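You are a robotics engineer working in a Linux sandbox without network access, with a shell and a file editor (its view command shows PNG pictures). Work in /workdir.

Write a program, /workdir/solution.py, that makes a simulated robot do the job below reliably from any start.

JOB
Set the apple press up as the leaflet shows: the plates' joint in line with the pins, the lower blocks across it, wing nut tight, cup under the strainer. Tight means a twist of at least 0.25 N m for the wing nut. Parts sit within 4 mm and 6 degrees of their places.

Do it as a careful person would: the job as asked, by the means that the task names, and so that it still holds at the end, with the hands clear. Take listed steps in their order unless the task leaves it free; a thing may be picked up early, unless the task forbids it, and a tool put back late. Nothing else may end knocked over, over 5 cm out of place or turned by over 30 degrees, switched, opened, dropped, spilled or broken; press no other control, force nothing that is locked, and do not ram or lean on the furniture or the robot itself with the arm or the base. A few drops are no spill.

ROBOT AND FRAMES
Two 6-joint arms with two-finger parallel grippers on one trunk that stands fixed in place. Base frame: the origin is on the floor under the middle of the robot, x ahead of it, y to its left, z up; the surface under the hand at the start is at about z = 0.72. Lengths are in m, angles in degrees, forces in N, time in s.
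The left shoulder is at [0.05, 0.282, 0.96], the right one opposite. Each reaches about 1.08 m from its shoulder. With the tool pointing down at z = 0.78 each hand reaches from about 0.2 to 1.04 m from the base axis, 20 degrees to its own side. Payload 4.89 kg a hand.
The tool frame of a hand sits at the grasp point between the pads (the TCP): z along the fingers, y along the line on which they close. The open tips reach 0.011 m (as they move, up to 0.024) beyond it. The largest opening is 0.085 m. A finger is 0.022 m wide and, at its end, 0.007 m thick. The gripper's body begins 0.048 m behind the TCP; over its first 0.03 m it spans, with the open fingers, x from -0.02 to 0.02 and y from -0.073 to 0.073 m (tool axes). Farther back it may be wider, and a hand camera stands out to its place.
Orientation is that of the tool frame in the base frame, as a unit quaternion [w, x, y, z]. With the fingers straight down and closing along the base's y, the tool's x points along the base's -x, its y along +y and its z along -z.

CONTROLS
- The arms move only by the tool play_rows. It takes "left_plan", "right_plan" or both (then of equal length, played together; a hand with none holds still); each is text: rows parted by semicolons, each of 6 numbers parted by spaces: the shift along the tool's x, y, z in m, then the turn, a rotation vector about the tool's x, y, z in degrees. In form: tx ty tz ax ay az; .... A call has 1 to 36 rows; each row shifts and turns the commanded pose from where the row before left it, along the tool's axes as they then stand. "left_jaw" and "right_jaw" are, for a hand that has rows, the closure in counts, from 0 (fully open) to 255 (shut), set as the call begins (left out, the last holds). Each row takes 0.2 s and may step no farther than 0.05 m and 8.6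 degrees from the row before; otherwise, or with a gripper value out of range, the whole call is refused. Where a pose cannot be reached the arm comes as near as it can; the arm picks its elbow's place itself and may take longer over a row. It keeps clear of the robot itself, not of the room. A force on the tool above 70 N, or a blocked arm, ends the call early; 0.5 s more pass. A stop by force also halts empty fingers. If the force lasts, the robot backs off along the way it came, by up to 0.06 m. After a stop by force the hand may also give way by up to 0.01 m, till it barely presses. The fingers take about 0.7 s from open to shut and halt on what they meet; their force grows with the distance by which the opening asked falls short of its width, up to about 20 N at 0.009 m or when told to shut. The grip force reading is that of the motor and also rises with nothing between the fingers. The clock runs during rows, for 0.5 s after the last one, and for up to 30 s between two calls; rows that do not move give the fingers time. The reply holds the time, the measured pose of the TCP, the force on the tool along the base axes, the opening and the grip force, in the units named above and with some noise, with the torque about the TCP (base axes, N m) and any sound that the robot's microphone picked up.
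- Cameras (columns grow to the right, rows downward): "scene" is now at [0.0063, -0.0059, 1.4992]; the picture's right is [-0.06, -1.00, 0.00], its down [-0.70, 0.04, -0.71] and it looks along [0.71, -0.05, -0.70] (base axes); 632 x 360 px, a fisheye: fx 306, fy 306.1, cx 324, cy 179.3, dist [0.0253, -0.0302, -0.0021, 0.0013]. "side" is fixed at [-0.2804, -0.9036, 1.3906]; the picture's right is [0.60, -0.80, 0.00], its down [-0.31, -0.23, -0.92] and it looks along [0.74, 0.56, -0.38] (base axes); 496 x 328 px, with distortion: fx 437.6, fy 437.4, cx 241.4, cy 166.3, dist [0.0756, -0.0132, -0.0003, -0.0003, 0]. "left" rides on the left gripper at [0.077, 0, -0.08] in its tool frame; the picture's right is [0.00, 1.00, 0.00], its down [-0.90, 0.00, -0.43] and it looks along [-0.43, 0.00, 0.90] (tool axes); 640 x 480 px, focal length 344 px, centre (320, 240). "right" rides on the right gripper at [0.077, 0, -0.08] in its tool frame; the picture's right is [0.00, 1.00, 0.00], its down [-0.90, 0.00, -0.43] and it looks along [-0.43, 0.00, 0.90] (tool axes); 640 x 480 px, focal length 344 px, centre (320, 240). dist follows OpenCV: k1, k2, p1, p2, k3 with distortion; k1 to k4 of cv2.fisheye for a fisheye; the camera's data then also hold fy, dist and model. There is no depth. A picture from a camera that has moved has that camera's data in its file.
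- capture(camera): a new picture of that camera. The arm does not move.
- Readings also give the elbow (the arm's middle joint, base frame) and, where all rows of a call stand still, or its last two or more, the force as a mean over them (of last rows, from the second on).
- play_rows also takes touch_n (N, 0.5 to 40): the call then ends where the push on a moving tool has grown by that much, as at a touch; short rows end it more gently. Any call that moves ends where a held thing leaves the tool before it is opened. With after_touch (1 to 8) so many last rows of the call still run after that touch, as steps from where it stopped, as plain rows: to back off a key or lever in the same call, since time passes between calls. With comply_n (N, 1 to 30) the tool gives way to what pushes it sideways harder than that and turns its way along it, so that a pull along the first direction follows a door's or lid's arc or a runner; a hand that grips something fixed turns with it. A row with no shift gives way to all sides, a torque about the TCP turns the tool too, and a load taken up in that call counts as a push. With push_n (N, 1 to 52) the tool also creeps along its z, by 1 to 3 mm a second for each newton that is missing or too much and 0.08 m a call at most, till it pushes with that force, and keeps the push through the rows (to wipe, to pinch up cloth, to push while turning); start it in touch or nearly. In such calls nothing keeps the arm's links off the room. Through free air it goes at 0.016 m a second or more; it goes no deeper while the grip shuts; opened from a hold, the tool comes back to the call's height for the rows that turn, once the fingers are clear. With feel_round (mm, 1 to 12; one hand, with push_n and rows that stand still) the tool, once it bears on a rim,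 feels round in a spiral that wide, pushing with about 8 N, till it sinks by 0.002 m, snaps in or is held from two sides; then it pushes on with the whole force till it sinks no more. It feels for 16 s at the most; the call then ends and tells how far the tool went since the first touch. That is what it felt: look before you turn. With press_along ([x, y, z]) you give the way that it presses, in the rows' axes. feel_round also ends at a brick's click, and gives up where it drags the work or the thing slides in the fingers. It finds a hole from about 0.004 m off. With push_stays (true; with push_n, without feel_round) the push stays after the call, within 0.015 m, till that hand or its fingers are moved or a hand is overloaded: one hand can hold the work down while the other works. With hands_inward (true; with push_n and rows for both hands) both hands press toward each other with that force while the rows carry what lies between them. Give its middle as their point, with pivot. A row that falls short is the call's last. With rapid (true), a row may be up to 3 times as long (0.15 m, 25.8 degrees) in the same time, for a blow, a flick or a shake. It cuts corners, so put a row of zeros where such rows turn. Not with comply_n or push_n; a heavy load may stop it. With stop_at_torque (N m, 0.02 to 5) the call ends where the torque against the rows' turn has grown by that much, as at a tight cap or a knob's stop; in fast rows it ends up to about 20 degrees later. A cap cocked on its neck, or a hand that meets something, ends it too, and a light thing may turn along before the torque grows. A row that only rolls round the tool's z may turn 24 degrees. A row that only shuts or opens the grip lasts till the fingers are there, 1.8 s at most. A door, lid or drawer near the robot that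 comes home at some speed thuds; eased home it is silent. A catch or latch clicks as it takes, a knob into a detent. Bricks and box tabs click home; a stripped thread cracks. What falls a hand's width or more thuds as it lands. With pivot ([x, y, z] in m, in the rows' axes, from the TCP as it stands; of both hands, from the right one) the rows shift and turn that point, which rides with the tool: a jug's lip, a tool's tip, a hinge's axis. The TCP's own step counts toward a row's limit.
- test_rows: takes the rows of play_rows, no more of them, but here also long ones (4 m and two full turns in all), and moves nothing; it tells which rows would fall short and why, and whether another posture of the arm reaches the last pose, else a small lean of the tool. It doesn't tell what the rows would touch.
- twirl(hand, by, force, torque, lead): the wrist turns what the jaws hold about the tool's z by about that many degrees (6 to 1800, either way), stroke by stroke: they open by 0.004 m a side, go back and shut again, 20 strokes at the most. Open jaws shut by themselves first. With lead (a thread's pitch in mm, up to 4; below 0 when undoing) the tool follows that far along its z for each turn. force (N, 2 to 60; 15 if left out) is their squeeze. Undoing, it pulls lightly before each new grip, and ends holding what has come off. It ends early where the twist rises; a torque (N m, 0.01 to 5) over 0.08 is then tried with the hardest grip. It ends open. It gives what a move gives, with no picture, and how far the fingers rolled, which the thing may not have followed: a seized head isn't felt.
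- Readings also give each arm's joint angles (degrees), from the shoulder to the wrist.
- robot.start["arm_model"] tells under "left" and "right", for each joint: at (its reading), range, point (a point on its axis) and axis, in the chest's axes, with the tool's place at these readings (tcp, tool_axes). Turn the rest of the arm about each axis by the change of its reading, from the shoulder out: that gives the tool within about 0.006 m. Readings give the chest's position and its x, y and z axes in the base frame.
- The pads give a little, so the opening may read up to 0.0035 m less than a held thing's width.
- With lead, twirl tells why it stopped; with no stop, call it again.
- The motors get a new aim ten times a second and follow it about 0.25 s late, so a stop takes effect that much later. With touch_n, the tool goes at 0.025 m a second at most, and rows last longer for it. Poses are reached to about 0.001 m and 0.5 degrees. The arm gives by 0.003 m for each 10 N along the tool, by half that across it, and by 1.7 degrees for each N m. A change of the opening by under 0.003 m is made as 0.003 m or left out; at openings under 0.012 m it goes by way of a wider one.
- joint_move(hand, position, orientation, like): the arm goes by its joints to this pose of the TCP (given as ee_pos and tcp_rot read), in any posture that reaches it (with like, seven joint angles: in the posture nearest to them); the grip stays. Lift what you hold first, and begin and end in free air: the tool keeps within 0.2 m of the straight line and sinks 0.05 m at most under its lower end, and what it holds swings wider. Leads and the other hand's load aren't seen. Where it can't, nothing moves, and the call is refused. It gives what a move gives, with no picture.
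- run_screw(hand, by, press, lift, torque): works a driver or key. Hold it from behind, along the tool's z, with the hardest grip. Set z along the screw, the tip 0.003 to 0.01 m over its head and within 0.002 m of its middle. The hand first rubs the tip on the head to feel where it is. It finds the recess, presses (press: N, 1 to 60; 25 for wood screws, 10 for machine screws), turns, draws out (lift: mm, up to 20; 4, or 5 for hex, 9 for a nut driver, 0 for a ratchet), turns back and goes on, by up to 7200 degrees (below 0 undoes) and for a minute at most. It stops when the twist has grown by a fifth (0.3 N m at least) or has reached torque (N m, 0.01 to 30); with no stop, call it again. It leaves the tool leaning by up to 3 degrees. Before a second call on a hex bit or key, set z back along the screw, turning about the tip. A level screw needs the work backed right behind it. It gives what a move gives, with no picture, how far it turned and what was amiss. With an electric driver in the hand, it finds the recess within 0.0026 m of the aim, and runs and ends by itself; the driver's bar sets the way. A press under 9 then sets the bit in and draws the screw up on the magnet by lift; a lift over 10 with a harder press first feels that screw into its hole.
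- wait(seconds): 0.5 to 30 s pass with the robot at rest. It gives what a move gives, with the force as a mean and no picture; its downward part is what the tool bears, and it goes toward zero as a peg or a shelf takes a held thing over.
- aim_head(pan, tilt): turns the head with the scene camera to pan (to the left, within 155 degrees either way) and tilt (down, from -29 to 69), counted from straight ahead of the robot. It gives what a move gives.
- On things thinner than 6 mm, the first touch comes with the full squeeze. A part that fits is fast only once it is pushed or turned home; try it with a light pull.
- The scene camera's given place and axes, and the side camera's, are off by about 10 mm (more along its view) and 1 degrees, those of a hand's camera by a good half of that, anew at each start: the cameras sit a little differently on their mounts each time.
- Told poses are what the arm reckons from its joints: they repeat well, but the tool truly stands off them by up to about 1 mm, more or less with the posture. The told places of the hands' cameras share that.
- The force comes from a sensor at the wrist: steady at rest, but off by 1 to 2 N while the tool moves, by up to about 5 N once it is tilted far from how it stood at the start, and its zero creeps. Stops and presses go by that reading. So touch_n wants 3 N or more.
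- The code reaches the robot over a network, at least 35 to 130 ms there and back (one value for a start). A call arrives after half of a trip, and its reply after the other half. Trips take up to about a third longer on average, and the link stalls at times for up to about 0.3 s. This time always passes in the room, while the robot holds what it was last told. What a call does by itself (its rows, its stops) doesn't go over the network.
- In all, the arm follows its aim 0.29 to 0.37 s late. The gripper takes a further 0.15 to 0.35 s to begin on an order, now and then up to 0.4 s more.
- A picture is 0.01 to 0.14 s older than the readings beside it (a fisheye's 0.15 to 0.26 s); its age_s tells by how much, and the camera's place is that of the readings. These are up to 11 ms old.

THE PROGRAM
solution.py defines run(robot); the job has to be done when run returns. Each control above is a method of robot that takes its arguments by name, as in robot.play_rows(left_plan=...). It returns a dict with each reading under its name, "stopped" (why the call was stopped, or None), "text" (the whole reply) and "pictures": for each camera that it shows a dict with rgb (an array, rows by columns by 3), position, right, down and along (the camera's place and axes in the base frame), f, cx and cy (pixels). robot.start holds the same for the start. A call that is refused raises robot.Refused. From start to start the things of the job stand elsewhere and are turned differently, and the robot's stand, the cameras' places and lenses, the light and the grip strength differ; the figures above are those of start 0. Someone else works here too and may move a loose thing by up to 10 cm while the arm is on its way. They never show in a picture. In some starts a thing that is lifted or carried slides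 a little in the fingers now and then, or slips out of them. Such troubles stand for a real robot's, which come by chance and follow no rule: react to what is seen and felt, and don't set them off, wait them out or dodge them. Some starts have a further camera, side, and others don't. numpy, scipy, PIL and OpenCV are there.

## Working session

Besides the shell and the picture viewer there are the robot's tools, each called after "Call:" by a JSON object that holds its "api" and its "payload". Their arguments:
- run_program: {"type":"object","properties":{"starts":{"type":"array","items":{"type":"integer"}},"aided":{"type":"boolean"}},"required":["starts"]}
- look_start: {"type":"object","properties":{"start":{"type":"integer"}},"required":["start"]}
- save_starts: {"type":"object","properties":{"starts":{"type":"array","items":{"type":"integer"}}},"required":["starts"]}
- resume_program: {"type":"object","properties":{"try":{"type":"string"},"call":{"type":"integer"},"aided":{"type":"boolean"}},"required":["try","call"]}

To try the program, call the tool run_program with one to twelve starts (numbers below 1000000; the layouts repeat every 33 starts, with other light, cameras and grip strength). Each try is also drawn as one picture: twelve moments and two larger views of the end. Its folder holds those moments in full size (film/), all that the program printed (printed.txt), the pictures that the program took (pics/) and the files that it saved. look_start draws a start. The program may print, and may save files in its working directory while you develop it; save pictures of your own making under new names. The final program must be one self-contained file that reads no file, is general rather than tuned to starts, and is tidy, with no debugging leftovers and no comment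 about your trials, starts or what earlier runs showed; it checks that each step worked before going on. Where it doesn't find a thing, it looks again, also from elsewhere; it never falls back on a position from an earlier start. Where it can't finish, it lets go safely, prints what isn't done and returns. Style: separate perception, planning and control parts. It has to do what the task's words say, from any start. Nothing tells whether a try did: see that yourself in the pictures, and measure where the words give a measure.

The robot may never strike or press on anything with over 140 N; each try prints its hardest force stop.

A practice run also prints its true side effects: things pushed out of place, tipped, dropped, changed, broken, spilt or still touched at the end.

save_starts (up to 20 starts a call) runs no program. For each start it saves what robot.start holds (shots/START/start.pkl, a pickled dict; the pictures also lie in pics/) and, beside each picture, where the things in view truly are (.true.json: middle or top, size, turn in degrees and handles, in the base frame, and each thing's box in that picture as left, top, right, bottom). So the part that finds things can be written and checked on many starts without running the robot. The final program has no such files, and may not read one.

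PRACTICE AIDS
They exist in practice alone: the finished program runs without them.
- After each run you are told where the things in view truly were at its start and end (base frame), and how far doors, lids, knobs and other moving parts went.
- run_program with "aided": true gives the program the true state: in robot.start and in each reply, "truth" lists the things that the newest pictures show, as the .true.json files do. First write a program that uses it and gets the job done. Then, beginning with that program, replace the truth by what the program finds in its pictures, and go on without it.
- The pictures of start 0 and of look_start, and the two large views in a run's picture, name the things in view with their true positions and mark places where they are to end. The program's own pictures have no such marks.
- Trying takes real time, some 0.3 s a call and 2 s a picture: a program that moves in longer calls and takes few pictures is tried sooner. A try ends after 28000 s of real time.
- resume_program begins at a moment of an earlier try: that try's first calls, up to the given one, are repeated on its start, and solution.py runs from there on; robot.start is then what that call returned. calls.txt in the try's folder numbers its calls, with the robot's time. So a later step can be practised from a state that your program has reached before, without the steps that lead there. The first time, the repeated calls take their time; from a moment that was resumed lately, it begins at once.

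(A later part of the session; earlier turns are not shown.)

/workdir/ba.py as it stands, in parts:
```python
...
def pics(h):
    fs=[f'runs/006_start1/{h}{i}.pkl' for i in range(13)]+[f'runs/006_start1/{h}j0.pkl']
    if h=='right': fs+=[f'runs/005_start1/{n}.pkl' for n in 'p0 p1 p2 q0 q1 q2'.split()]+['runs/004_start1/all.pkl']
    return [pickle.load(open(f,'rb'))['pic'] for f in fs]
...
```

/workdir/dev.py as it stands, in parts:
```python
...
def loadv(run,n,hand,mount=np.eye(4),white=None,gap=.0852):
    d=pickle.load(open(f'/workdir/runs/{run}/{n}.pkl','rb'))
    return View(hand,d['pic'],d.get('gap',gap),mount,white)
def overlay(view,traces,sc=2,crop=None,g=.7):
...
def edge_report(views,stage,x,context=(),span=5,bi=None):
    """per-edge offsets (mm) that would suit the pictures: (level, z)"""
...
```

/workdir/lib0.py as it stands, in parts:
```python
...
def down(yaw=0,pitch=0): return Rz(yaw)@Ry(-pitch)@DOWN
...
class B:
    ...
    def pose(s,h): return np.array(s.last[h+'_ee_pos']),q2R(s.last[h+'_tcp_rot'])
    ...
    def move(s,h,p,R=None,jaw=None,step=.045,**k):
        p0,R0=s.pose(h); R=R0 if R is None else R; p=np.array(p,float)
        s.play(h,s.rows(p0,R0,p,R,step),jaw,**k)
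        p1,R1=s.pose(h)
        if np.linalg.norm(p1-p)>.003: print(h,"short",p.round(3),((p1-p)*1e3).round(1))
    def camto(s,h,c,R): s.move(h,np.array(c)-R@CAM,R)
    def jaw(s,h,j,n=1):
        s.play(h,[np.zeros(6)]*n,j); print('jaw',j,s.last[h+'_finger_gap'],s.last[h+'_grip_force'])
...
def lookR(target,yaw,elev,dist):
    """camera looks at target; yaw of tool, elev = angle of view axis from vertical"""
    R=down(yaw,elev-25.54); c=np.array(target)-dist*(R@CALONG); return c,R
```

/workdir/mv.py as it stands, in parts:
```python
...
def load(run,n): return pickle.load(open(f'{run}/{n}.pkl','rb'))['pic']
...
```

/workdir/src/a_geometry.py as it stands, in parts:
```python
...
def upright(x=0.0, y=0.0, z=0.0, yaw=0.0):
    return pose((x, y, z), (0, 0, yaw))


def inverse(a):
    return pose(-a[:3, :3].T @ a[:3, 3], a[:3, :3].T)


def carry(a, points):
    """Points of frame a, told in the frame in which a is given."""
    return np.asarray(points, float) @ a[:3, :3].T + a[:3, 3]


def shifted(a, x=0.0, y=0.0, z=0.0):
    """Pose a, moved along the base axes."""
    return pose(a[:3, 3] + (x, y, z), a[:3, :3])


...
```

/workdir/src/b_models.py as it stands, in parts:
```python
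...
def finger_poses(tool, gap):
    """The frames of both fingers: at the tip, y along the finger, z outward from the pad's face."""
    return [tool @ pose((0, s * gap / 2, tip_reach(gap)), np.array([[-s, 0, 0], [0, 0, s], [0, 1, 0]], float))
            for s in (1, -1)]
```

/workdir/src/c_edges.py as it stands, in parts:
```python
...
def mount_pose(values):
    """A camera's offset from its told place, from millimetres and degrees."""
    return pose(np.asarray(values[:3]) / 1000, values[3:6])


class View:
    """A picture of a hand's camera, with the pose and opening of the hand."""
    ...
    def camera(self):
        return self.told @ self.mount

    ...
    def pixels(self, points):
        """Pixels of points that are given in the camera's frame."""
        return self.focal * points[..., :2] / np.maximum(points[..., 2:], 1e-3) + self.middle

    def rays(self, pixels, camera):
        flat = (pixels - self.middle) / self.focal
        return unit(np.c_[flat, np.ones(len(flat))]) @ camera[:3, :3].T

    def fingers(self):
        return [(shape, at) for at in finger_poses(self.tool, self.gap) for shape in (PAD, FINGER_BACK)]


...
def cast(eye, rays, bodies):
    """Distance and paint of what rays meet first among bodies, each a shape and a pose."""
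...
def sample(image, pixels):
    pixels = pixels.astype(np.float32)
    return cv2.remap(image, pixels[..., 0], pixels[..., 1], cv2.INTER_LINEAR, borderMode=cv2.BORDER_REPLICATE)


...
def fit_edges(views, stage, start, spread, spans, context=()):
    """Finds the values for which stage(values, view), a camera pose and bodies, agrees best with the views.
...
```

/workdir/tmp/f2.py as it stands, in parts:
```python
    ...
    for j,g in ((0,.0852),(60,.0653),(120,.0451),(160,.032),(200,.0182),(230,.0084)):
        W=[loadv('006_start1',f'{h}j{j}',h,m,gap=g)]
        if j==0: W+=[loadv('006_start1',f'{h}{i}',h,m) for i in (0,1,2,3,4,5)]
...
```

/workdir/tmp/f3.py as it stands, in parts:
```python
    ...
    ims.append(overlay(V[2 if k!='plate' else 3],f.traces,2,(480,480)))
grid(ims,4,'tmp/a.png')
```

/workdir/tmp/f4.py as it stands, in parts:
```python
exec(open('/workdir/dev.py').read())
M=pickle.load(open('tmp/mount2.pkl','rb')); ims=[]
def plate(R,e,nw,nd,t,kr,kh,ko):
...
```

Call:
{"api": "run_program", "payload": {"starts": [1], "aided": true}}

```text
start 1: the program ran to its end; ended at 6 s after 17 calls; force stops 0; side effects: none; picture: runs/008_start1/film.png
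truly, at the start (base frame, m): basket pin middle [0.546, 0.425, 0.757], turned -111.0 degrees; basket pin middle [0.59, 0.408, 0.757], turned -111.0 degrees; half plate middle [0.655, 0.228, 0.736], turned 6.0 degrees; half plate middle [0.733, 0.363, 0.736], turned 4.0 degrees; oak block middle [0.676, -0.429, 0.731], turned -12.0 degrees; oak block middle [0.452, -0.094, 0.731], turned 102.0 degrees; oak block middle [0.661, -0.521, 0.731], turned 64.0 degrees; oak block middle [0.733, -0.314, 0.731], turned 118.0 degrees; iron pressure disc middle [0.484, 0.302, 0.729], turned -109.0 degrees; brass washer middle [0.686, -0.189, 0.724], turned 84.0 degrees; little strainer middle [0.64, -0.297, 0.73], turned 166.0 degrees; green enamel cup middle [0.52, -0.344, 0.744], turned -136.0 degrees; wing nut middle [0.486, 0.013, 0.735], turned -32.0 degrees; leaflet middle [0.942, -0.366, 0.853], turned -86.0 degrees; pin holder middle [0.568, 0.416, 0.737], turned -21.0 degrees
truly, at the end (base frame, m): basket pin middle [0.546, 0.425, 0.757], turned -111.0 degrees; basket pin middle [0.59, 0.408, 0.757], turned -111.0 degrees; half plate middle [0.655, 0.228, 0.736], turned 6.0 degrees; half plate middle [0.733, 0.363, 0.736], turned 4.0 degrees; oak block middle [0.676, -0.429, 0.731], turned -12.0 degrees; oak block middle [0.452, -0.094, 0.731], turned 102.0 degrees; oak block middle [0.661, -0.521, 0.731], turned 64.0 degrees; oak block middle [0.733, -0.314, 0.731], turned 118.0 degrees; iron pressure disc middle [0.484, 0.302, 0.729], turned -109.0 degrees; brass washer middle [0.686, -0.189, 0.724], turned 84.0 degrees; little strainer middle [0.64, -0.297, 0.73], turned 166.0 degrees; green enamel cup middle [0.52, -0.344, 0.744], turned -136.0 degrees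; wing nut middle [0.486, 0.013, 0.735], turned -32.0 degrees; pin holder middle [0.568, 0.416, 0.737], turned -21.0 degrees
{'name': 'oak block', 'centre': [0.733, -0.314, 0.731], 'size': [0.09, 0.022, 0.022], 'yaw': 118.0, 'tilt': 0, 'foot_top_z': [0.72, 0.742]}, {'name': 'iron pressure disc', 'centre': [0.484, 0.302, 0.729], 'size': [0.09, 0.09, 0.018], 'yaw': -109.0, 'tilt': 0, 'foot_top_z': [0.72, 0.738]}, {'name': 'brass washer', 'centre': [0.686, -0.189, 0.724], 'size': [0.034, 0.034, 0.009], 'yaw': 84.0, 'tilt': 0, 'foot_top_z': [0.72, 0.729]}, {'name': 'little strainer', 'centre': [0.64, -0.297, 0.73], 'size': [0.043, 0.043, 0.021], 'yaw': 166.0, 'tilt': 0, 'foot_top_z': [0.72, 0.741]}, {'name': 'green enamel cup', 'centre': [0.52, -0.344, 0.744], 'size': [0.056, 0.055, 0.048], 'yaw': -136.0, 'tilt': 0, 'foot_top_z': [0.72, 0.768]}, {'name': 'wing nut', 'centre': [0.486, 0.013, 0.735], 'size': [0.08, 0.032, 0.03], 'yaw': -32.0, 'tilt': 0, 'foot_top_z': [0.72, 0.75]}, {'name': 'pin holder', 'centre': [0.568, 0.416, 0.737], 'size': [0.09, 0.04, 0.034], 'yaw': -21.0, 'tilt': 0, 'foot_top_z': [0.72, 0.754]}], 'pictures': {}}
[ 0.6  -0.2   1.05] [ 8. 20. 78. 83. 88.  8.] every row is in reach
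[ 0.6  -0.2   1.05] [ 7. 29. 64. 64. 86.  6.] every row is in reach
[ 0.6  -0.2   1.05] [ 12.  19.  79.  85.  98. -32.] every row is in reach
[ 0.6  -0.2   1.05] [ 15.  28.  66.  68. 104. -27.] every row is in reach
[ 0.6  -0.2   1.05] [ 15.  15.  87.  98. 104. -75.] every row is in reach
[ 0.6  -0.2   1.05] [ 20.  20.  82.  91. 118. -67.] every row is in reach
[ 0.6  -0.2   1.05] [  14.    9.   97.  114.  103. -122.] every row is in reach
[ 0.6  -0.2   1.05] [  20.    9.  102.  125.  117. -119.] every row is in reach
[ 0.46 -0.34  0.82] [-15.  33. 162. 236.  80. -11.] right hand would fall short: row 8 (row 8: the arm would meet the robot's body; short by 0.021 m and 3.0 degrees; no clear posture reaches the last pose from here; it does with the tool turned by [-11.0, 0.0, -10.0] degrees about the base axes)
[ 0.3  -0.34  0.75] [-15.   8. 164. 173.  90. -15.] right hand would fall short: row 11 (row 11: the arm would meet the robot's body; short by 0.034 m and 3.0 degrees; no clear posture reaches the last pose from here; it does with the tool turned by [-11.0, 11.0, 0.0] degrees about the base axes)
[0.45 0.1  0.75] [ 41.  40.  98. 138.  90.  41.] every row is in reach
[0.45 0.3  0.9 ] [ 52.  50.  53. 103.  90.  52.] every row is in reach
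[ 0.97 -0.3   0.75] [-1. 80. 17. 96. 90. -1.] every row is in reach
[ 0.1  -0.75  1.1 ] [-107.  -26.  116.   90.   90.  -37.] every row is in reach
```

```bash
cd /workdir; head -8 $(ls -d runs/* | tail -1)/printed.txt
```

```text
{'base': array([0.0602, 0.4198, 0.9601]), 'sense': -1.0, 'upper': 0.425, 'fore': 0.392, 'offset': -0.13404971999999996, 'wrist': 0.10000497000000003, 'hand': 0.24199993000000003, 'limits': array([[-170.,  170.],
       [ -95.,  112.],
       [   2.,  164.],
       [ -66.,  273.],
       [-170.,  170.],
       [-175.,  175.]])} {'base': array([ 0.0602, -0.4202,  0.9601]), 'sense': 1.0, 'upper': 0.425, 'fore': 0.392, 'offset': 0.13395589, 'wrist': 0.09999283, 'hand': 0.24179328, 'limits': array([[-170.,  170.],
       [ -95.,  112.],
       [   2.,  164.],
```

```bash
cd /workdir; sed -n 12,15p runs/008_start1/printed.txt | cut -c1-420
```

```text
left [-54.4 -36.1 123.1  95.4  84.  -33.7] [-54.3, -36.1, 0.0, 123.1, 95.4, 84.0, -33.7]
right [  6.6   5.4  93.3 107.   84.6 -33.1] [6.6, 5.4, 0.0, 93.3, 107.1, 84.6, -33.2]
[0.71 0.04 1.06] None right hand would fall short: row 6 (row 6: joint 3 at its end (1 is at the shoulder); short by 0.029 m and 3.0 degrees; no clear posture reaches the last pose from here; it does with the tool turned by [21.0, -21.0, 0.0] degrees about the base axes)
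{'stopped': None, 'text': 'right hand would fall short: row 6 (row 6: joint 3 at its end (1 is at the shoulder); short by 0.029 m and 3.0 degrees; no clear posture reaches the last pose from here; it does with the tool turned by [21.0, -21.0, 0.0] degrees about the base axes)', 'right hand would fall short': 'row 6 (row 6: joint 3 at its end (1 is at the shoulder); short by 0.029 m and 3.0 degrees; no clear posture r
```

```bash
cd /workdir; cat > solution.py <<'E'
import sys,os
sys.path.insert(0,'/workdir')
from lib0 import *
def run(robot):
    b=B(robot)
    T=np.array([0.55,0.16,1.10])
    for tag,yaw,jaws in (('f',90,(0,120,190,255)),('b',-90,(190,)),('s',0,(190,0))):
        b.move('left',T,down(yaw))
        c,R=lookR(T+[0,0,.045],90,90,.30)
        b.camto('right',c,R)
        for j in jaws:
            b.jaw('left',j,4); L=b.last; p=robot.capture(camera='right')['pictures']['right']; q=robot.capture(camera='left')['pictures']['left']
            pickle.dump(dict(pic=p,other=q,og=L['left_finger_gap']),open(f'{tag}{j}.pkl','wb'))
    c,R=lookR(T+[0,0,.15],90,90,.55); b.camto('right',c,R); b.last=robot.wait(seconds=.5); p=robot.capture(camera='right')['pictures']['right']
    pickle.dump(dict(pic=p,other=q,og=L['left_finger_gap']),open(f'far.pkl','wb'))
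E
```

```text
(no output)
```

Call:
{"api": "run_program", "payload": {"starts": [1], "aided": true}}

```text
start 1: the program ran to its end; ended at 35 s after 30 calls; force stops 0; side effects: none; picture: runs/009_start1/film.png
truly, at the start (base frame, m): basket pin middle [0.546, 0.425, 0.757], turned -111.0 degrees; basket pin middle [0.59, 0.408, 0.757], turned -111.0 degrees; half plate middle [0.655, 0.228, 0.736], turned 6.0 degrees; half plate middle [0.733, 0.363, 0.736], turned 4.0 degrees; oak block middle [0.676, -0.429, 0.731], turned -12.0 degrees; oak block middle [0.452, -0.094, 0.731], turned 102.0 degrees; oak block middle [0.661, -0.521, 0.731], turned 64.0 degrees; oak block middle [0.733, -0.314, 0.731], turned 118.0 degrees; iron pressure disc middle [0.484, 0.302, 0.729], turned -109.0 degrees; brass washer middle [0.686, -0.189, 0.724], turned 84.0 degrees; little strainer middle [0.64, -0.297, 0.73], turned 166.0 degrees; green enamel cup middle [0.52, -0.344, 0.744], turned -136.0 degrees; wing nut middle [0.486, 0.013, 0.735], turned -32.0 degrees; leaflet middle [0.942, -0.366, 0.853], turned -86.0 degrees; pin holder middle [0.568, 0.416, 0.737], turned -21.0 degrees
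truly, at the end (base frame, m): basket pin middle [0.546, 0.425, 0.757], turned -111.0 degrees; basket pin middle [0.59, 0.408, 0.757], turned -111.0 degrees; half plate middle [0.655, 0.228, 0.736], turned 6.0 degrees; half plate middle [0.733, 0.363, 0.736], turned 4.0 degrees; oak block middle [0.676, -0.429, 0.731], turned -12.0 degrees; oak block middle [0.452, -0.094, 0.731], turned 102.0 degrees; oak block middle [0.661, -0.521, 0.731], turned 64.0 degrees; oak block middle [0.733, -0.314, 0.731], turned 118.0 degrees; iron pressure disc middle [0.484, 0.302, 0.729], turned -109.0 degrees; brass washer middle [0.686, -0.189, 0.724], turned 84.0 degrees; little strainer middle [0.64, -0.297, 0.73], turned 166.0 degrees; green enamel cup middle [0.52, -0.344, 0.744], turned -136.0 degrees; wing nut middle [0.486, 0.013, 0.735], turned -32.0 degrees; pin holder middle [0.568, 0.416, 0.737], turned -21.0 degrees
jaw 0 0.0852 0.2
jaw 120 0.0451 0.0
jaw 190 0.0211 0.1
jaw 255 0.0 16.6
jaw 190 0.0221 0.1
jaw 190 0.0221 0.0
jaw 0 0.0852 0.1
```

```bash
cd /workdir; cat > tmp/g.py <<'E'
exec(open('/workdir/dev.py').read())
M=pickle.load(open('tmp/mount2.pkl','rb')); ims=[]
for n in ('f0','f190','s190'):
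    d=pickle.load(open(f'runs/009_start1/{n}.pkl','rb')); v=View('right',d['pic'],.085,mount_pose(M['right'][:6])); T=View('left',d['other'],0).tool
    a,z=np.meshgrid(np.arange(-80,120 if n[0]=='s' else 80,.25)/1e3,np.arange(-150,35,.25)/1e3)
    P=np.stack([a*0,a,z] if n[0]=='f' else [a,a*0,z],-1)
    px=v.pixels(carry(inverse(v.camera)@T,P)); im=sample((255*(v.rgb/255.)**.5).astype(np.uint8),px)[:,:,::-1].copy()
    for k in range(-80,120,20): cv2.line(im,((k+80)*4,0),((k+80)*4,800),(0,255,255),1); cv2.putText(im,str(k),((k+80)*4,735),0,.45,(0,0,255))
    for k in range(-140,35,20): cv2.line(im,(0,(k+150)*4),(900,(k+150)*4),(0,255,255),1); cv2.putText(im,str(k),(0,(k+150)*4),0,.45,(0,0,255))
    ims.append(im); print(d['og'])
cv2.imwrite('tmp/a.png',np.hstack(ims))
E
python3 tmp/g.py
```

```text
0.0852
0.0211
0.0221
```

View /workdir/tmp/a.png

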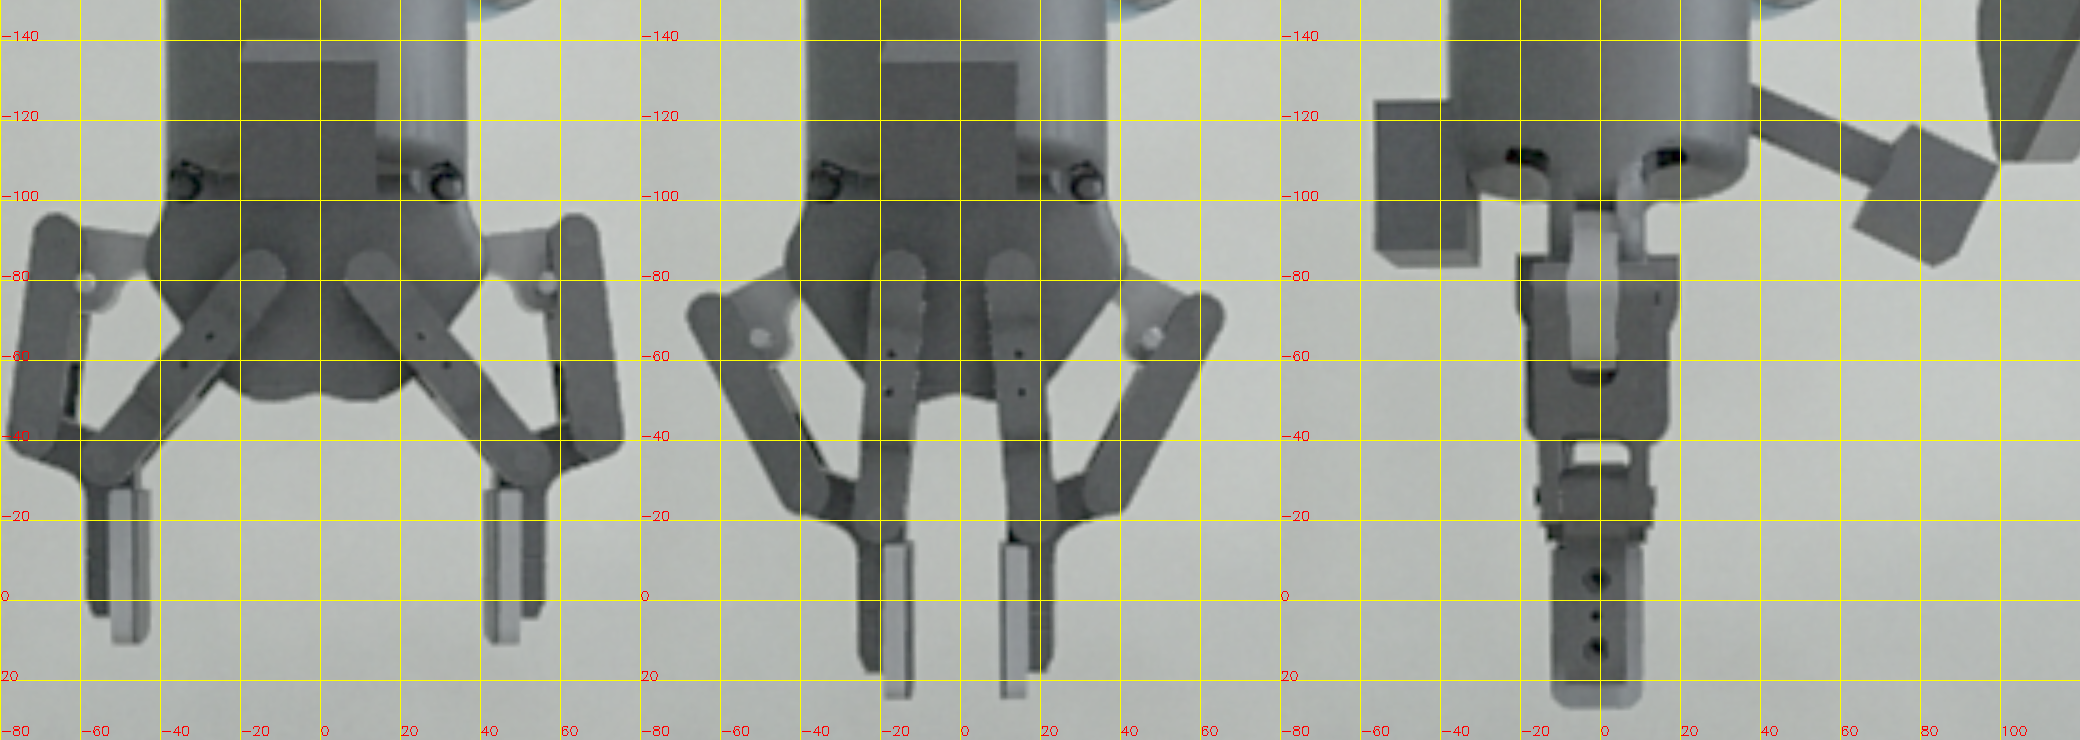

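```bash
cd /workdir; cat >> dev.py <<'E'
KIND={'basket pin':'pin','half plate':'plate','oak block':'block','iron pressure disc':'disc','brass washer':'washer','little strainer':'strainer','green enamel cup':'cup','wing nut':'nut','pin holder':'holder','leaflet':'leaflet'}
def true_pose(t):
    k=KIND[t['name']]; T=upright(*t['centre'][:2],t['foot_top_z'][0],t['yaw'])
    return k,(T@upright(0,-.0325) if k=='plate' else T)
def truth_of(s):
    T={}
    for f in glob.glob(f'/workdir/shots/{s}/pics/*.true.json'):
        for t in json.load(open(f))['things']: T[(t['name'],tuple(t['centre']))]=t
    return [true_pose(t) for t in T.values()]
def startv(s,h):
    d=pickle.load(open(f'/workdir/shots/{s}/start.pkl','rb')); return View(h,d['pictures'][h],d[h+'_finger_gap'])
E
cat > tmp/c.py <<'E'
exec(open('/workdir/dev.py').read())
import collections
S=collections.defaultdict(list)
for s in range(33):
  for h in('left','right'):
    v=startv(s,h)
    f=fit_edges([v],lambda x,v:(v.told@mount_pose(x),[(PAD,a) for a in finger_poses(v.tool,v.gap+.0006)]),[0]*6,[5,5,8,.5,.5,.5],[50,25,10,4,3])
    v.mount=mount_pose(f.values)
    if f.support<.6 or s<3: print(s,h,f.values.round(1),round(f.support,2),v.white)
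    im=v.image
    for k,T in truth_of(s):
        if k=='leaflet': continue
        pts={'plate':[(-.03,.025,.014),(.03,.025,.014),(0,.02,.014)],'block':[(0,0,.022),(.02,0,.022),(-.02,0,.022)],'disc':[(0,.03,.006),(0,-.03,.006),(.03,0,.006)],'holder':[(0,0,.034)],'nut':[(.027,0,.025),(-.027,0,.025),(0,.012,.024)],'washer':[(.013,0,.009),(-.013,0,.009),(0,.013,.009)],'pin':[(0,0,.062)],'cup':[(.0268*np.cos(a),.0268*np.sin(a),.048) for a in range(6)],'strainer':[(0,0,.012)]}[k]
        g=fit_edges([v],lambda x,v:(v.camera,[(SHAPES[k],shifted(T,x[0]/1e3,x[1]/1e3))]),[0,0],[5,5],[6,3])
        if g.points<40 or g.support<.35 : continue
        P=carry(shifted(T,*g.values/1e3),pts); px=v.pixels(carry(inverse(v.camera),P))
        if (px<3).any() or (px>v.size-3).any() or np.isfinite(cast(v.camera[:3,3],v.rays(px,v.camera),v.fingers())[0]).any(): continue
        c=np.median(sample(im,px[None])[0],0); S[k].append([(c[0]-c[1])/(c[0]+c[1]),(c[1]-c[2])/(c[1]+c[2]),c.mean(),g.support,*c])
for k,a in S.items():
    a=np.array(a); print(k,len(a),*[f'{n}{np.percentile(a[:,i],[0,10,50,90,100]).round(2)}' for i,n in enumerate(['r','b','l','sup'])],np.median(a[:,4:],0).round(2))
E
python3 tmp/c.py
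```

```text
0 left [-1.1  3.  12.   0.   0.1  0. ] 0.72 [195. 189. 173.]
0 right [ 5.   0.9 -1.6  0.3 -0.2  0.1] 0.68 [233. 227. 208.]
1 left [-2.3  2.4  7.5 -0.4 -0.2 -0.1] 0.35 [173. 178. 169.]
1 right [ 0.1 -0.2 -5.8 -0.3  0.3  0.2] 0.4 [156. 162. 158.]
2 left [-5.3 -0.8 -0.1  0.2 -0.3 -0. ] 0.73 [204. 192. 162.]
2 right [ 0.5  0.6 -3.3  0.3 -0.2  0. ] 0.66 [221. 205. 175.]
7 left [-1.   2.3  4.   0.2 -0.3 -0. ] 0.2 [233. 225. 208.]
8 right [-1.8 -0.6  5.7  0.2  0.   0.2] 0.54 [248. 242. 220.]
11 right [ 2.4  3.7  7.9  0.4 -0.1  0.2] 0.57 [208. 211. 203.]
23 left [ 3.8  0.3  4.2  0.4 -1.9 -1.5] 0.37 [201. 192. 173.]
26 right [ 1.8 -0.3  3.6 -0.1 -0.2 -0.2] 0.23 [226. 223. 193.]
30 right [ 0.4  6.6 -1.7  0.  -0.1 -0.1] 0.58 [224. 213. 183.]
31 left [-3.1  3.3 11.4 -0.  -0.1 -0.1] 0.31 [189. 185. 170.]
31 right [ 0.6 -0.9  7.6 -0.  -0.2  0.2] 0.52 [204. 205. 193.]
pin 18 r[0.06 0.08 0.11 0.14 0.14] b[0.38 0.42 0.55 0.67 0.7 ] l[0.3  0.34 0.41 0.5  0.52] sup[0.35 0.35 0.46 0.54 0.62] [0.59 0.48 0.14]
plate 82 r[0.09 0.12 0.13 0.14 0.19] b[0.14 0.2  0.22 0.24 0.29] l[0.3  0.49 0.56 0.64 0.75] sup[0.41 0.5  0.67 0.77 0.9 ] [0.74 0.58 0.37]
disc 27 r[-0.05 -0.04 -0.01  0.01  0.15] b[-0.03 -0.02 -0.01  0.01  0.18] l[0.13 0.13 0.16 0.21 0.36] sup[0.39 0.62 0.91 0.96 0.97] [0.15 0.16 0.16]
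nut 49 r[0.35 0.41 0.46 0.52 0.54] b[0.   0.02 0.04 0.07 0.08] l[0.3  0.33 0.37 0.45 0.52] sup[0.49 0.65 0.83 0.88 0.93] [0.67 0.24 0.22]
block 148 r[0.12 0.14 0.15 0.16 0.17] b[0.12 0.18 0.2  0.22 0.24] l[0.24 0.41 0.5  0.6  0.66] sup[0.36 0.64 0.84 0.92 0.95] [0.67 0.49 0.33]
washer 42 r[0.08 0.1  0.11 0.14 0.41] b[0.01 0.38 0.48 0.57 0.62] l[0.24 0.29 0.37 0.43 0.55] sup[0.46 0.75 0.82 0.89 0.93] [0.54 0.43 0.15]
strainer 42 r[-0.03 -0.02 -0.01 -0.01  0.  ] b[-0.03 -0.02 -0.01 -0.    0.01] l[0.32 0.37 0.44 0.55 0.66] sup[0.42 0.45 0.68 0.83 0.84] [0.42 0.44 0.45]
cup 40 r[-0.18 -0.13 -0.07 -0.04 -0.02] b[0.04 0.04 0.07 0.1  0.11] l[0.39 0.44 0.52 0.64 0.71] sup[0.48 0.53 0.64 0.75 0.77] [0.5  0.58 0.49]
holder 16 r[0.12 0.14 0.16 0.16 0.16] b[0.14 0.14 0.16 0.2  0.44] l[0.23 0.25 0.33 0.35 0.37] sup[0.37 0.79 0.86 0.92 0.93] [0.44 0.32 0.23]
```

```bash
cd /workdir; cat > tmp/l.py <<'E'
exec(open('/workdir/dev.py').read())
M=pickle.load(open('tmp/mount2.pkl','rb')); m=mount_pose(M['right'][:6])
V=[loadv('004_start1',n,'right',m) for n in 'all l0 l2 l6 l8'.split()]+[loadv('006_start1',n,'right',m) for n in ('rightj0','right2','right10','right1')]
L=upright(.942,-.366,.72,-86)
S=[box('steel',(-.21,.21),(0,.32),(-.002,0),.008)]
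def face(x): return L@pose((x[0]/1e3,x[1]/1e3,x[2]/1e3),(0,0,x[4]))@pose((0,0,0),(x[3],0,0))
def st(x,v): return v.camera,[(S,face(x))]
f=fit_edges(V,st,[0,-96,2,55,0],[3,5,3,3,1],[20,8,4,3]);print(f.values,f.support); edge_report(V,st,f.values,span=8)
a,b=np.meshgrid(np.arange(-220,220,.5)/1e3,np.arange(330,-10,-.5)/1e3); v=V[0]
im=sample(v.rgb,v.pixels(carry(inverse(v.camera)@face(f.values),np.stack([a,b,a*0],-1))))[:,:,::-1].copy()
for k in range(-200,220,50): cv2.line(im,((k+220)*2,660),((k+220)*2,680),(0,255,255),1); cv2.putText(im,str(k),((k+220)*2,675),0,.45,(0,0,255))
for k in range(0,330,50): cv2.line(im,(0,(330-k)*2),(30,(330-k)*2),(0,255,255),1); cv2.putText(im,str(k),(0,(330-k)*2),0,.45,(0,0,255))
o=overlay(V[7],f.traces,2,(700,680))
cv2.imwrite('tmp/a.png',np.hstack([im,o]))
E
python3 tmp/l.py
```

```text
[  3.69990718 -93.28931608  -0.87895394  59.86128784  -0.47228383] 0.6333089194601557
0 [  0. 320.   0.] n 86 d [ 0.03 -0.05] sd [0.47 1.34] sup 0.19
0 [-0.  0.  0.] n 272 d [-3.06  5.6 ] sd [0.3  0.54] sup 0.84
0 [-210.  160.    0.] n 189 d [ 0.4  -0.96] sd [0.16 0.28] sup 0.47
0 [-210.  160.   -2.] n 83 d [3.64 5.91] sd [0.22 0.52] sup 0.89
0 [210. 160.   0.] n 102 d [ 0.87 -1.41] sd [0.57 0.88] sup 0.76
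```

View /workdir/tmp/a.png

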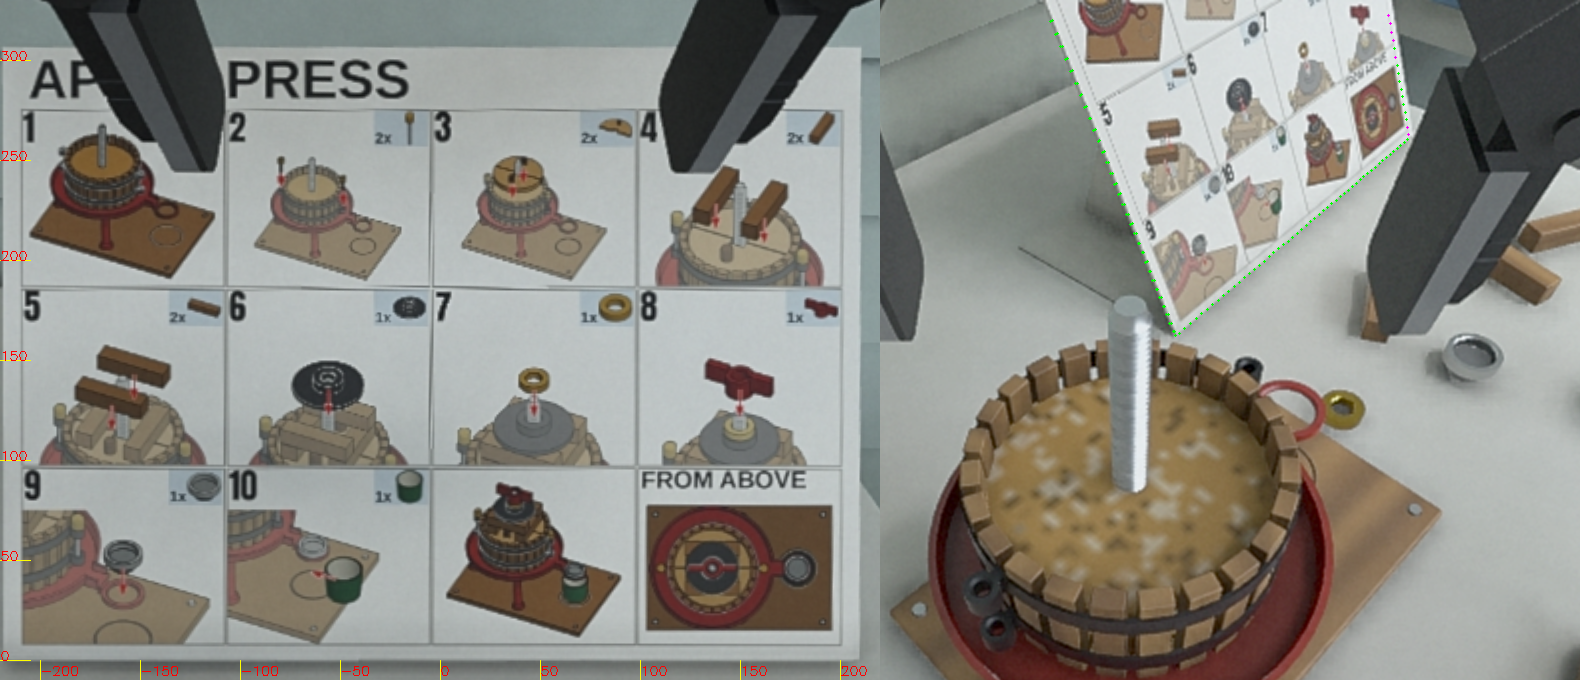

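```bash
cd /workdir; ls; ls src runs tmp; wc -l src/*.py; cat src/a_geometry.py
```

```text
__pycache__
ba.py
dev.py
lib0.py
mv.py
pics
runs
shots
solution.py
src
start0
tmp
runs:
002_start1
004_start1
005_start1
006_start1
007_start1
008_start1
009_start1

src:
a_geometry.py
b_models.py
b_parts.py
c_edges.py
e_kinematics.py

tmp:
a.png
b.png
c.png
c.py
f1.py
f2.py
f3.py
f4.py
g.py
l.py
m0.png
m1.png
m2.png
mont.py
mount1.pkl
mount2.pkl
tr.py
tr2.py
tri.py
  216 src/a_geometry.py
   49 src/b_models.py
   19 src/b_parts.py
  174 src/c_edges.py
   48 src/e_kinematics.py
  506 total
"""Sets up the apple press with two arms.

Sections: geometry, models of the things, perception, planning, control, the job.
Lengths are in metres, angles in degrees, poses are 4x4 matrices in the base frame.
"""
import itertools
from dataclasses import dataclass, field

import cv2
import numpy as np
from scipy.spatial.transform import Rotation

# =============================================================================
# Geometry
# =============================================================================


def turn(vector):
    """The rotation matrix of a rotation vector in degrees."""
    return cv2.Rodrigues(np.radians(np.asarray(vector, float)))[0]


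def turn_of(matrix):
    """The rotation vector, in degrees, of a rotation matrix or a pose."""
    return Rotation.from_matrix(matrix[:3, :3]).as_rotvec(degrees=True)


def pose(place=(0, 0, 0), rotation=(0, 0, 0)):
    """A pose from a place and a rotation matrix or rotation vector."""
    result = np.eye(4)
    result[:3, :3] = rotation if np.ndim(rotation) == 2 else turn(rotation)
    result[:3, 3] = place
    return result


def upright(x=0.0, y=0.0, z=0.0, yaw=0.0):
    return pose((x, y, z), (0, 0, yaw))


def inverse(a):
    return pose(-a[:3, :3].T @ a[:3, 3], a[:3, :3].T)


def carry(a, points):
    """Points of frame a, told in the frame in which a is given."""
    return np.asarray(points, float) @ a[:3, :3].T + a[:3, 3]


def shifted(a, x=0.0, y=0.0, z=0.0):
    """Pose a, moved along the base axes."""
    return pose(a[:3, 3] + (x, y, z), a[:3, :3])


def at_height(a, z):
    return shifted(a, z=z - a[2, 3])


def yaw_of(a):
    return float(np.degrees(np.arctan2(a[1, 0], a[0, 0])))


def lean_of(a):
    """The angle between the z axis of a pose and the vertical."""
    return float(np.degrees(np.arccos(np.clip(a[2, 2], -1, 1))))


def wrapped(angle, period=360.0):
    return (angle + period / 2) % period - period / 2


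def heading(angle):
    return np.array([np.cos(np.radians(angle)), np.sin(np.radians(angle))])


def bearing(vector):
    return float(np.degrees(np.arctan2(vector[1], vector[0])))


def length(vector):
    return float(np.linalg.norm(vector))


def unit(vectors):
    return vectors / np.maximum(np.linalg.norm(vectors, axis=-1, keepdims=True), 1e-12)


def apart(a, b):
    """The level distance between two poses."""
    return length(a[:2, 3] - b[:2, 3])


def blend(a, b, share):
    return pose(a[:3, 3] + share * (b[:3, 3] - a[:3, 3]),
                a[:3, :3] @ turn(share * turn_of(inverse(a) @ b)))


def line_edge(a, b, spacing):
    """Sample points and tangents of a straight edge."""
    a, b = np.asarray(a, float), np.asarray(b, float)
    count = max(1, round(length(b - a) / spacing))
    shares = (np.arange(count)[:, None] + 0.5) / count
    return a + shares * (b - a), np.tile(unit(b - a), (count, 1))


def circle_edge(at, radius, z, spacing):
    count = max(16, round(2 * np.pi * radius / spacing))
    angle = np.arange(count) * 2 * np.pi / count
    cos, sin, zero = np.cos(angle), np.sin(angle), np.zeros(count)
    return np.c_[at[0] + radius * cos, at[1] + radius * sin, zero + z], np.c_[-sin, cos, zero]


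def slab_span(start, step, low, high):
    """Where rays are between two values of one coordinate."""
    step = np.where(np.abs(step) < 1e-9, 1e-9, step)
    a, b = (low - start) / step, (high - start) / step
    return np.minimum(a, b), np.maximum(a, b)


def circle_span(start, rays, radius):
    """Where rays are inside an endless upright cylinder."""
    a = np.maximum(rays[:, 0] ** 2 + rays[:, 1] ** 2, 1e-12)
    b = rays[:, :2] @ start
    square = b * b - a * (start @ start - radius ** 2)
    root = np.sqrt(np.maximum(square, 0))
    return np.where(square > 0, (-b - root) / a, np.inf), np.where(square > 0, (root - b) / a, -np.inf)


def polygon_span(start, rays, corners):
    """Where rays are inside an endless upright prism on a convex, anticlockwise polygon."""
    sides = np.roll(corners, -1, 0) - corners
    normals = np.c_[sides[:, 1], -sides[:, 0]]
    rate = rays[:, :2] @ normals.T
    rate = np.where(np.abs(rate) < 1e-14, 1e-14, rate)
    reach = ((corners - start) * normals).sum(1) / rate
    return np.where(rate < 0, reach, -np.inf).max(1), np.where(rate > 0, reach, np.inf).min(1)


def first_hit(outer, slab, hollow=None):
    enter, leave = np.maximum(outer[0], slab[0]), np.minimum(outer[1], slab[1])
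    if hollow is not None:
        enter = np.where((enter >= hollow[0]) & (enter <= hollow[1]), hollow[1], enter)
    return np.where((enter < leave) & (enter > 0), enter, np.inf)


def extruded_distance(level, z, low, high):
    rise = np.maximum(low - z, z - high)
    return np.hypot(np.maximum(level, 0), np.maximum(rise, 0)) + np.minimum(np.maximum(level, rise), 0)


class Round:
    """An upright cylinder, with a bore if hole is given. A spacing of 0 hides its edges from fits."""

    def __init__(self, paint, radius, low, high, hole=0.0, at=(0, 0), spacing=0.003):
        self.paint, self.radius, self.low, self.high, self.hole = paint, radius, low, high, hole
        self.at, self.spacing = np.array(at, float), spacing
        self.rims = [circle_edge(at, r, z, spacing) for r in (radius, hole) for z in (high, low)
                     if r and spacing and (z == high or high - low > 0.001)]

    def edges(self, eye):
        toward = eye[:2] - self.at
        if not self.spacing or self.high - self.low < 0.004 or length(toward) <= self.radius:
            return self.rims
        spread = np.degrees(np.arccos(self.radius / length(toward)))
        flanks = [self.at + self.radius * heading(bearing(toward) + s * spread) for s in (1, -1)]
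        return self.rims + [line_edge((*p, self.low), (*p, self.high), self.spacing) for p in flanks]

    def hit(self, eye, rays):
        start = eye[:2] - self.at
        return first_hit(circle_span(start, rays, self.radius - 5e-5),
                         slab_span(eye[2], rays[:, 2], self.low, self.high),
                         circle_span(start, rays, self.hole) if self.hole else None)

    def distance(self, points):
        level = np.linalg.norm(points[:, :2] - self.at, axis=1) - self.radius
        return extruded_distance(level, points[:, 2], self.low, self.high)


class Prism:
    """An upright prism on an anticlockwise polygon; notch is a convex cut out of its hull."""

    def __init__(self, paint, corners, low, high, notch=None, spacing=0.003):
        self.paint, self.low, self.high = paint, low, high
        self.corners = np.array(corners, float)
        self.hull = self.corners[cv2.convexHull(self.corners.astype(np.float32), returnPoints=False)[:, 0]]
        self.notch = None if notch is None else np.array(notch, float)
        self.rims = []
        if spacing:
            before, after = np.roll(self.corners, 1, 0), np.roll(self.corners, -1, 0)
            for a, b, c in zip(before, self.corners, after):
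                self.rims += [line_edge((*b, z), (*c, z), spacing) for z in (high, low)]
                if unit(b - a) @ unit(c - b) < 0.7:
                    self.rims.append(line_edge((*b, low), (*b, high), spacing))

    def edges(self, eye):
        return self.rims

    def hit(self, eye, rays):
        return first_hit(polygon_span(eye[:2], rays, self.hull),
                         slab_span(eye[2], rays[:, 2], self.low, self.high),
                         None if self.notch is None else polygon_span(eye[:2], rays, self.notch))

    def distance(self, points):
        sides = np.roll(self.hull, -1, 0) - self.hull
        normals = unit(np.c_[sides[:, 1], -sides[:, 0]])
        level = (points[:, :2] @ normals.T - (self.hull * normals).sum(1)).max(1)
        return extruded_distance(level, points[:, 2], self.low, self.high)


def rectangle(x0, x1, y0, y1):
    return [(x0, y0), (x1, y0), (x1, y1), (x0, y1)]


def box(paint, x, y, z, spacing=0.003):
    return Prism(paint, rectangle(*x, *y), *z, spacing=spacing)
```

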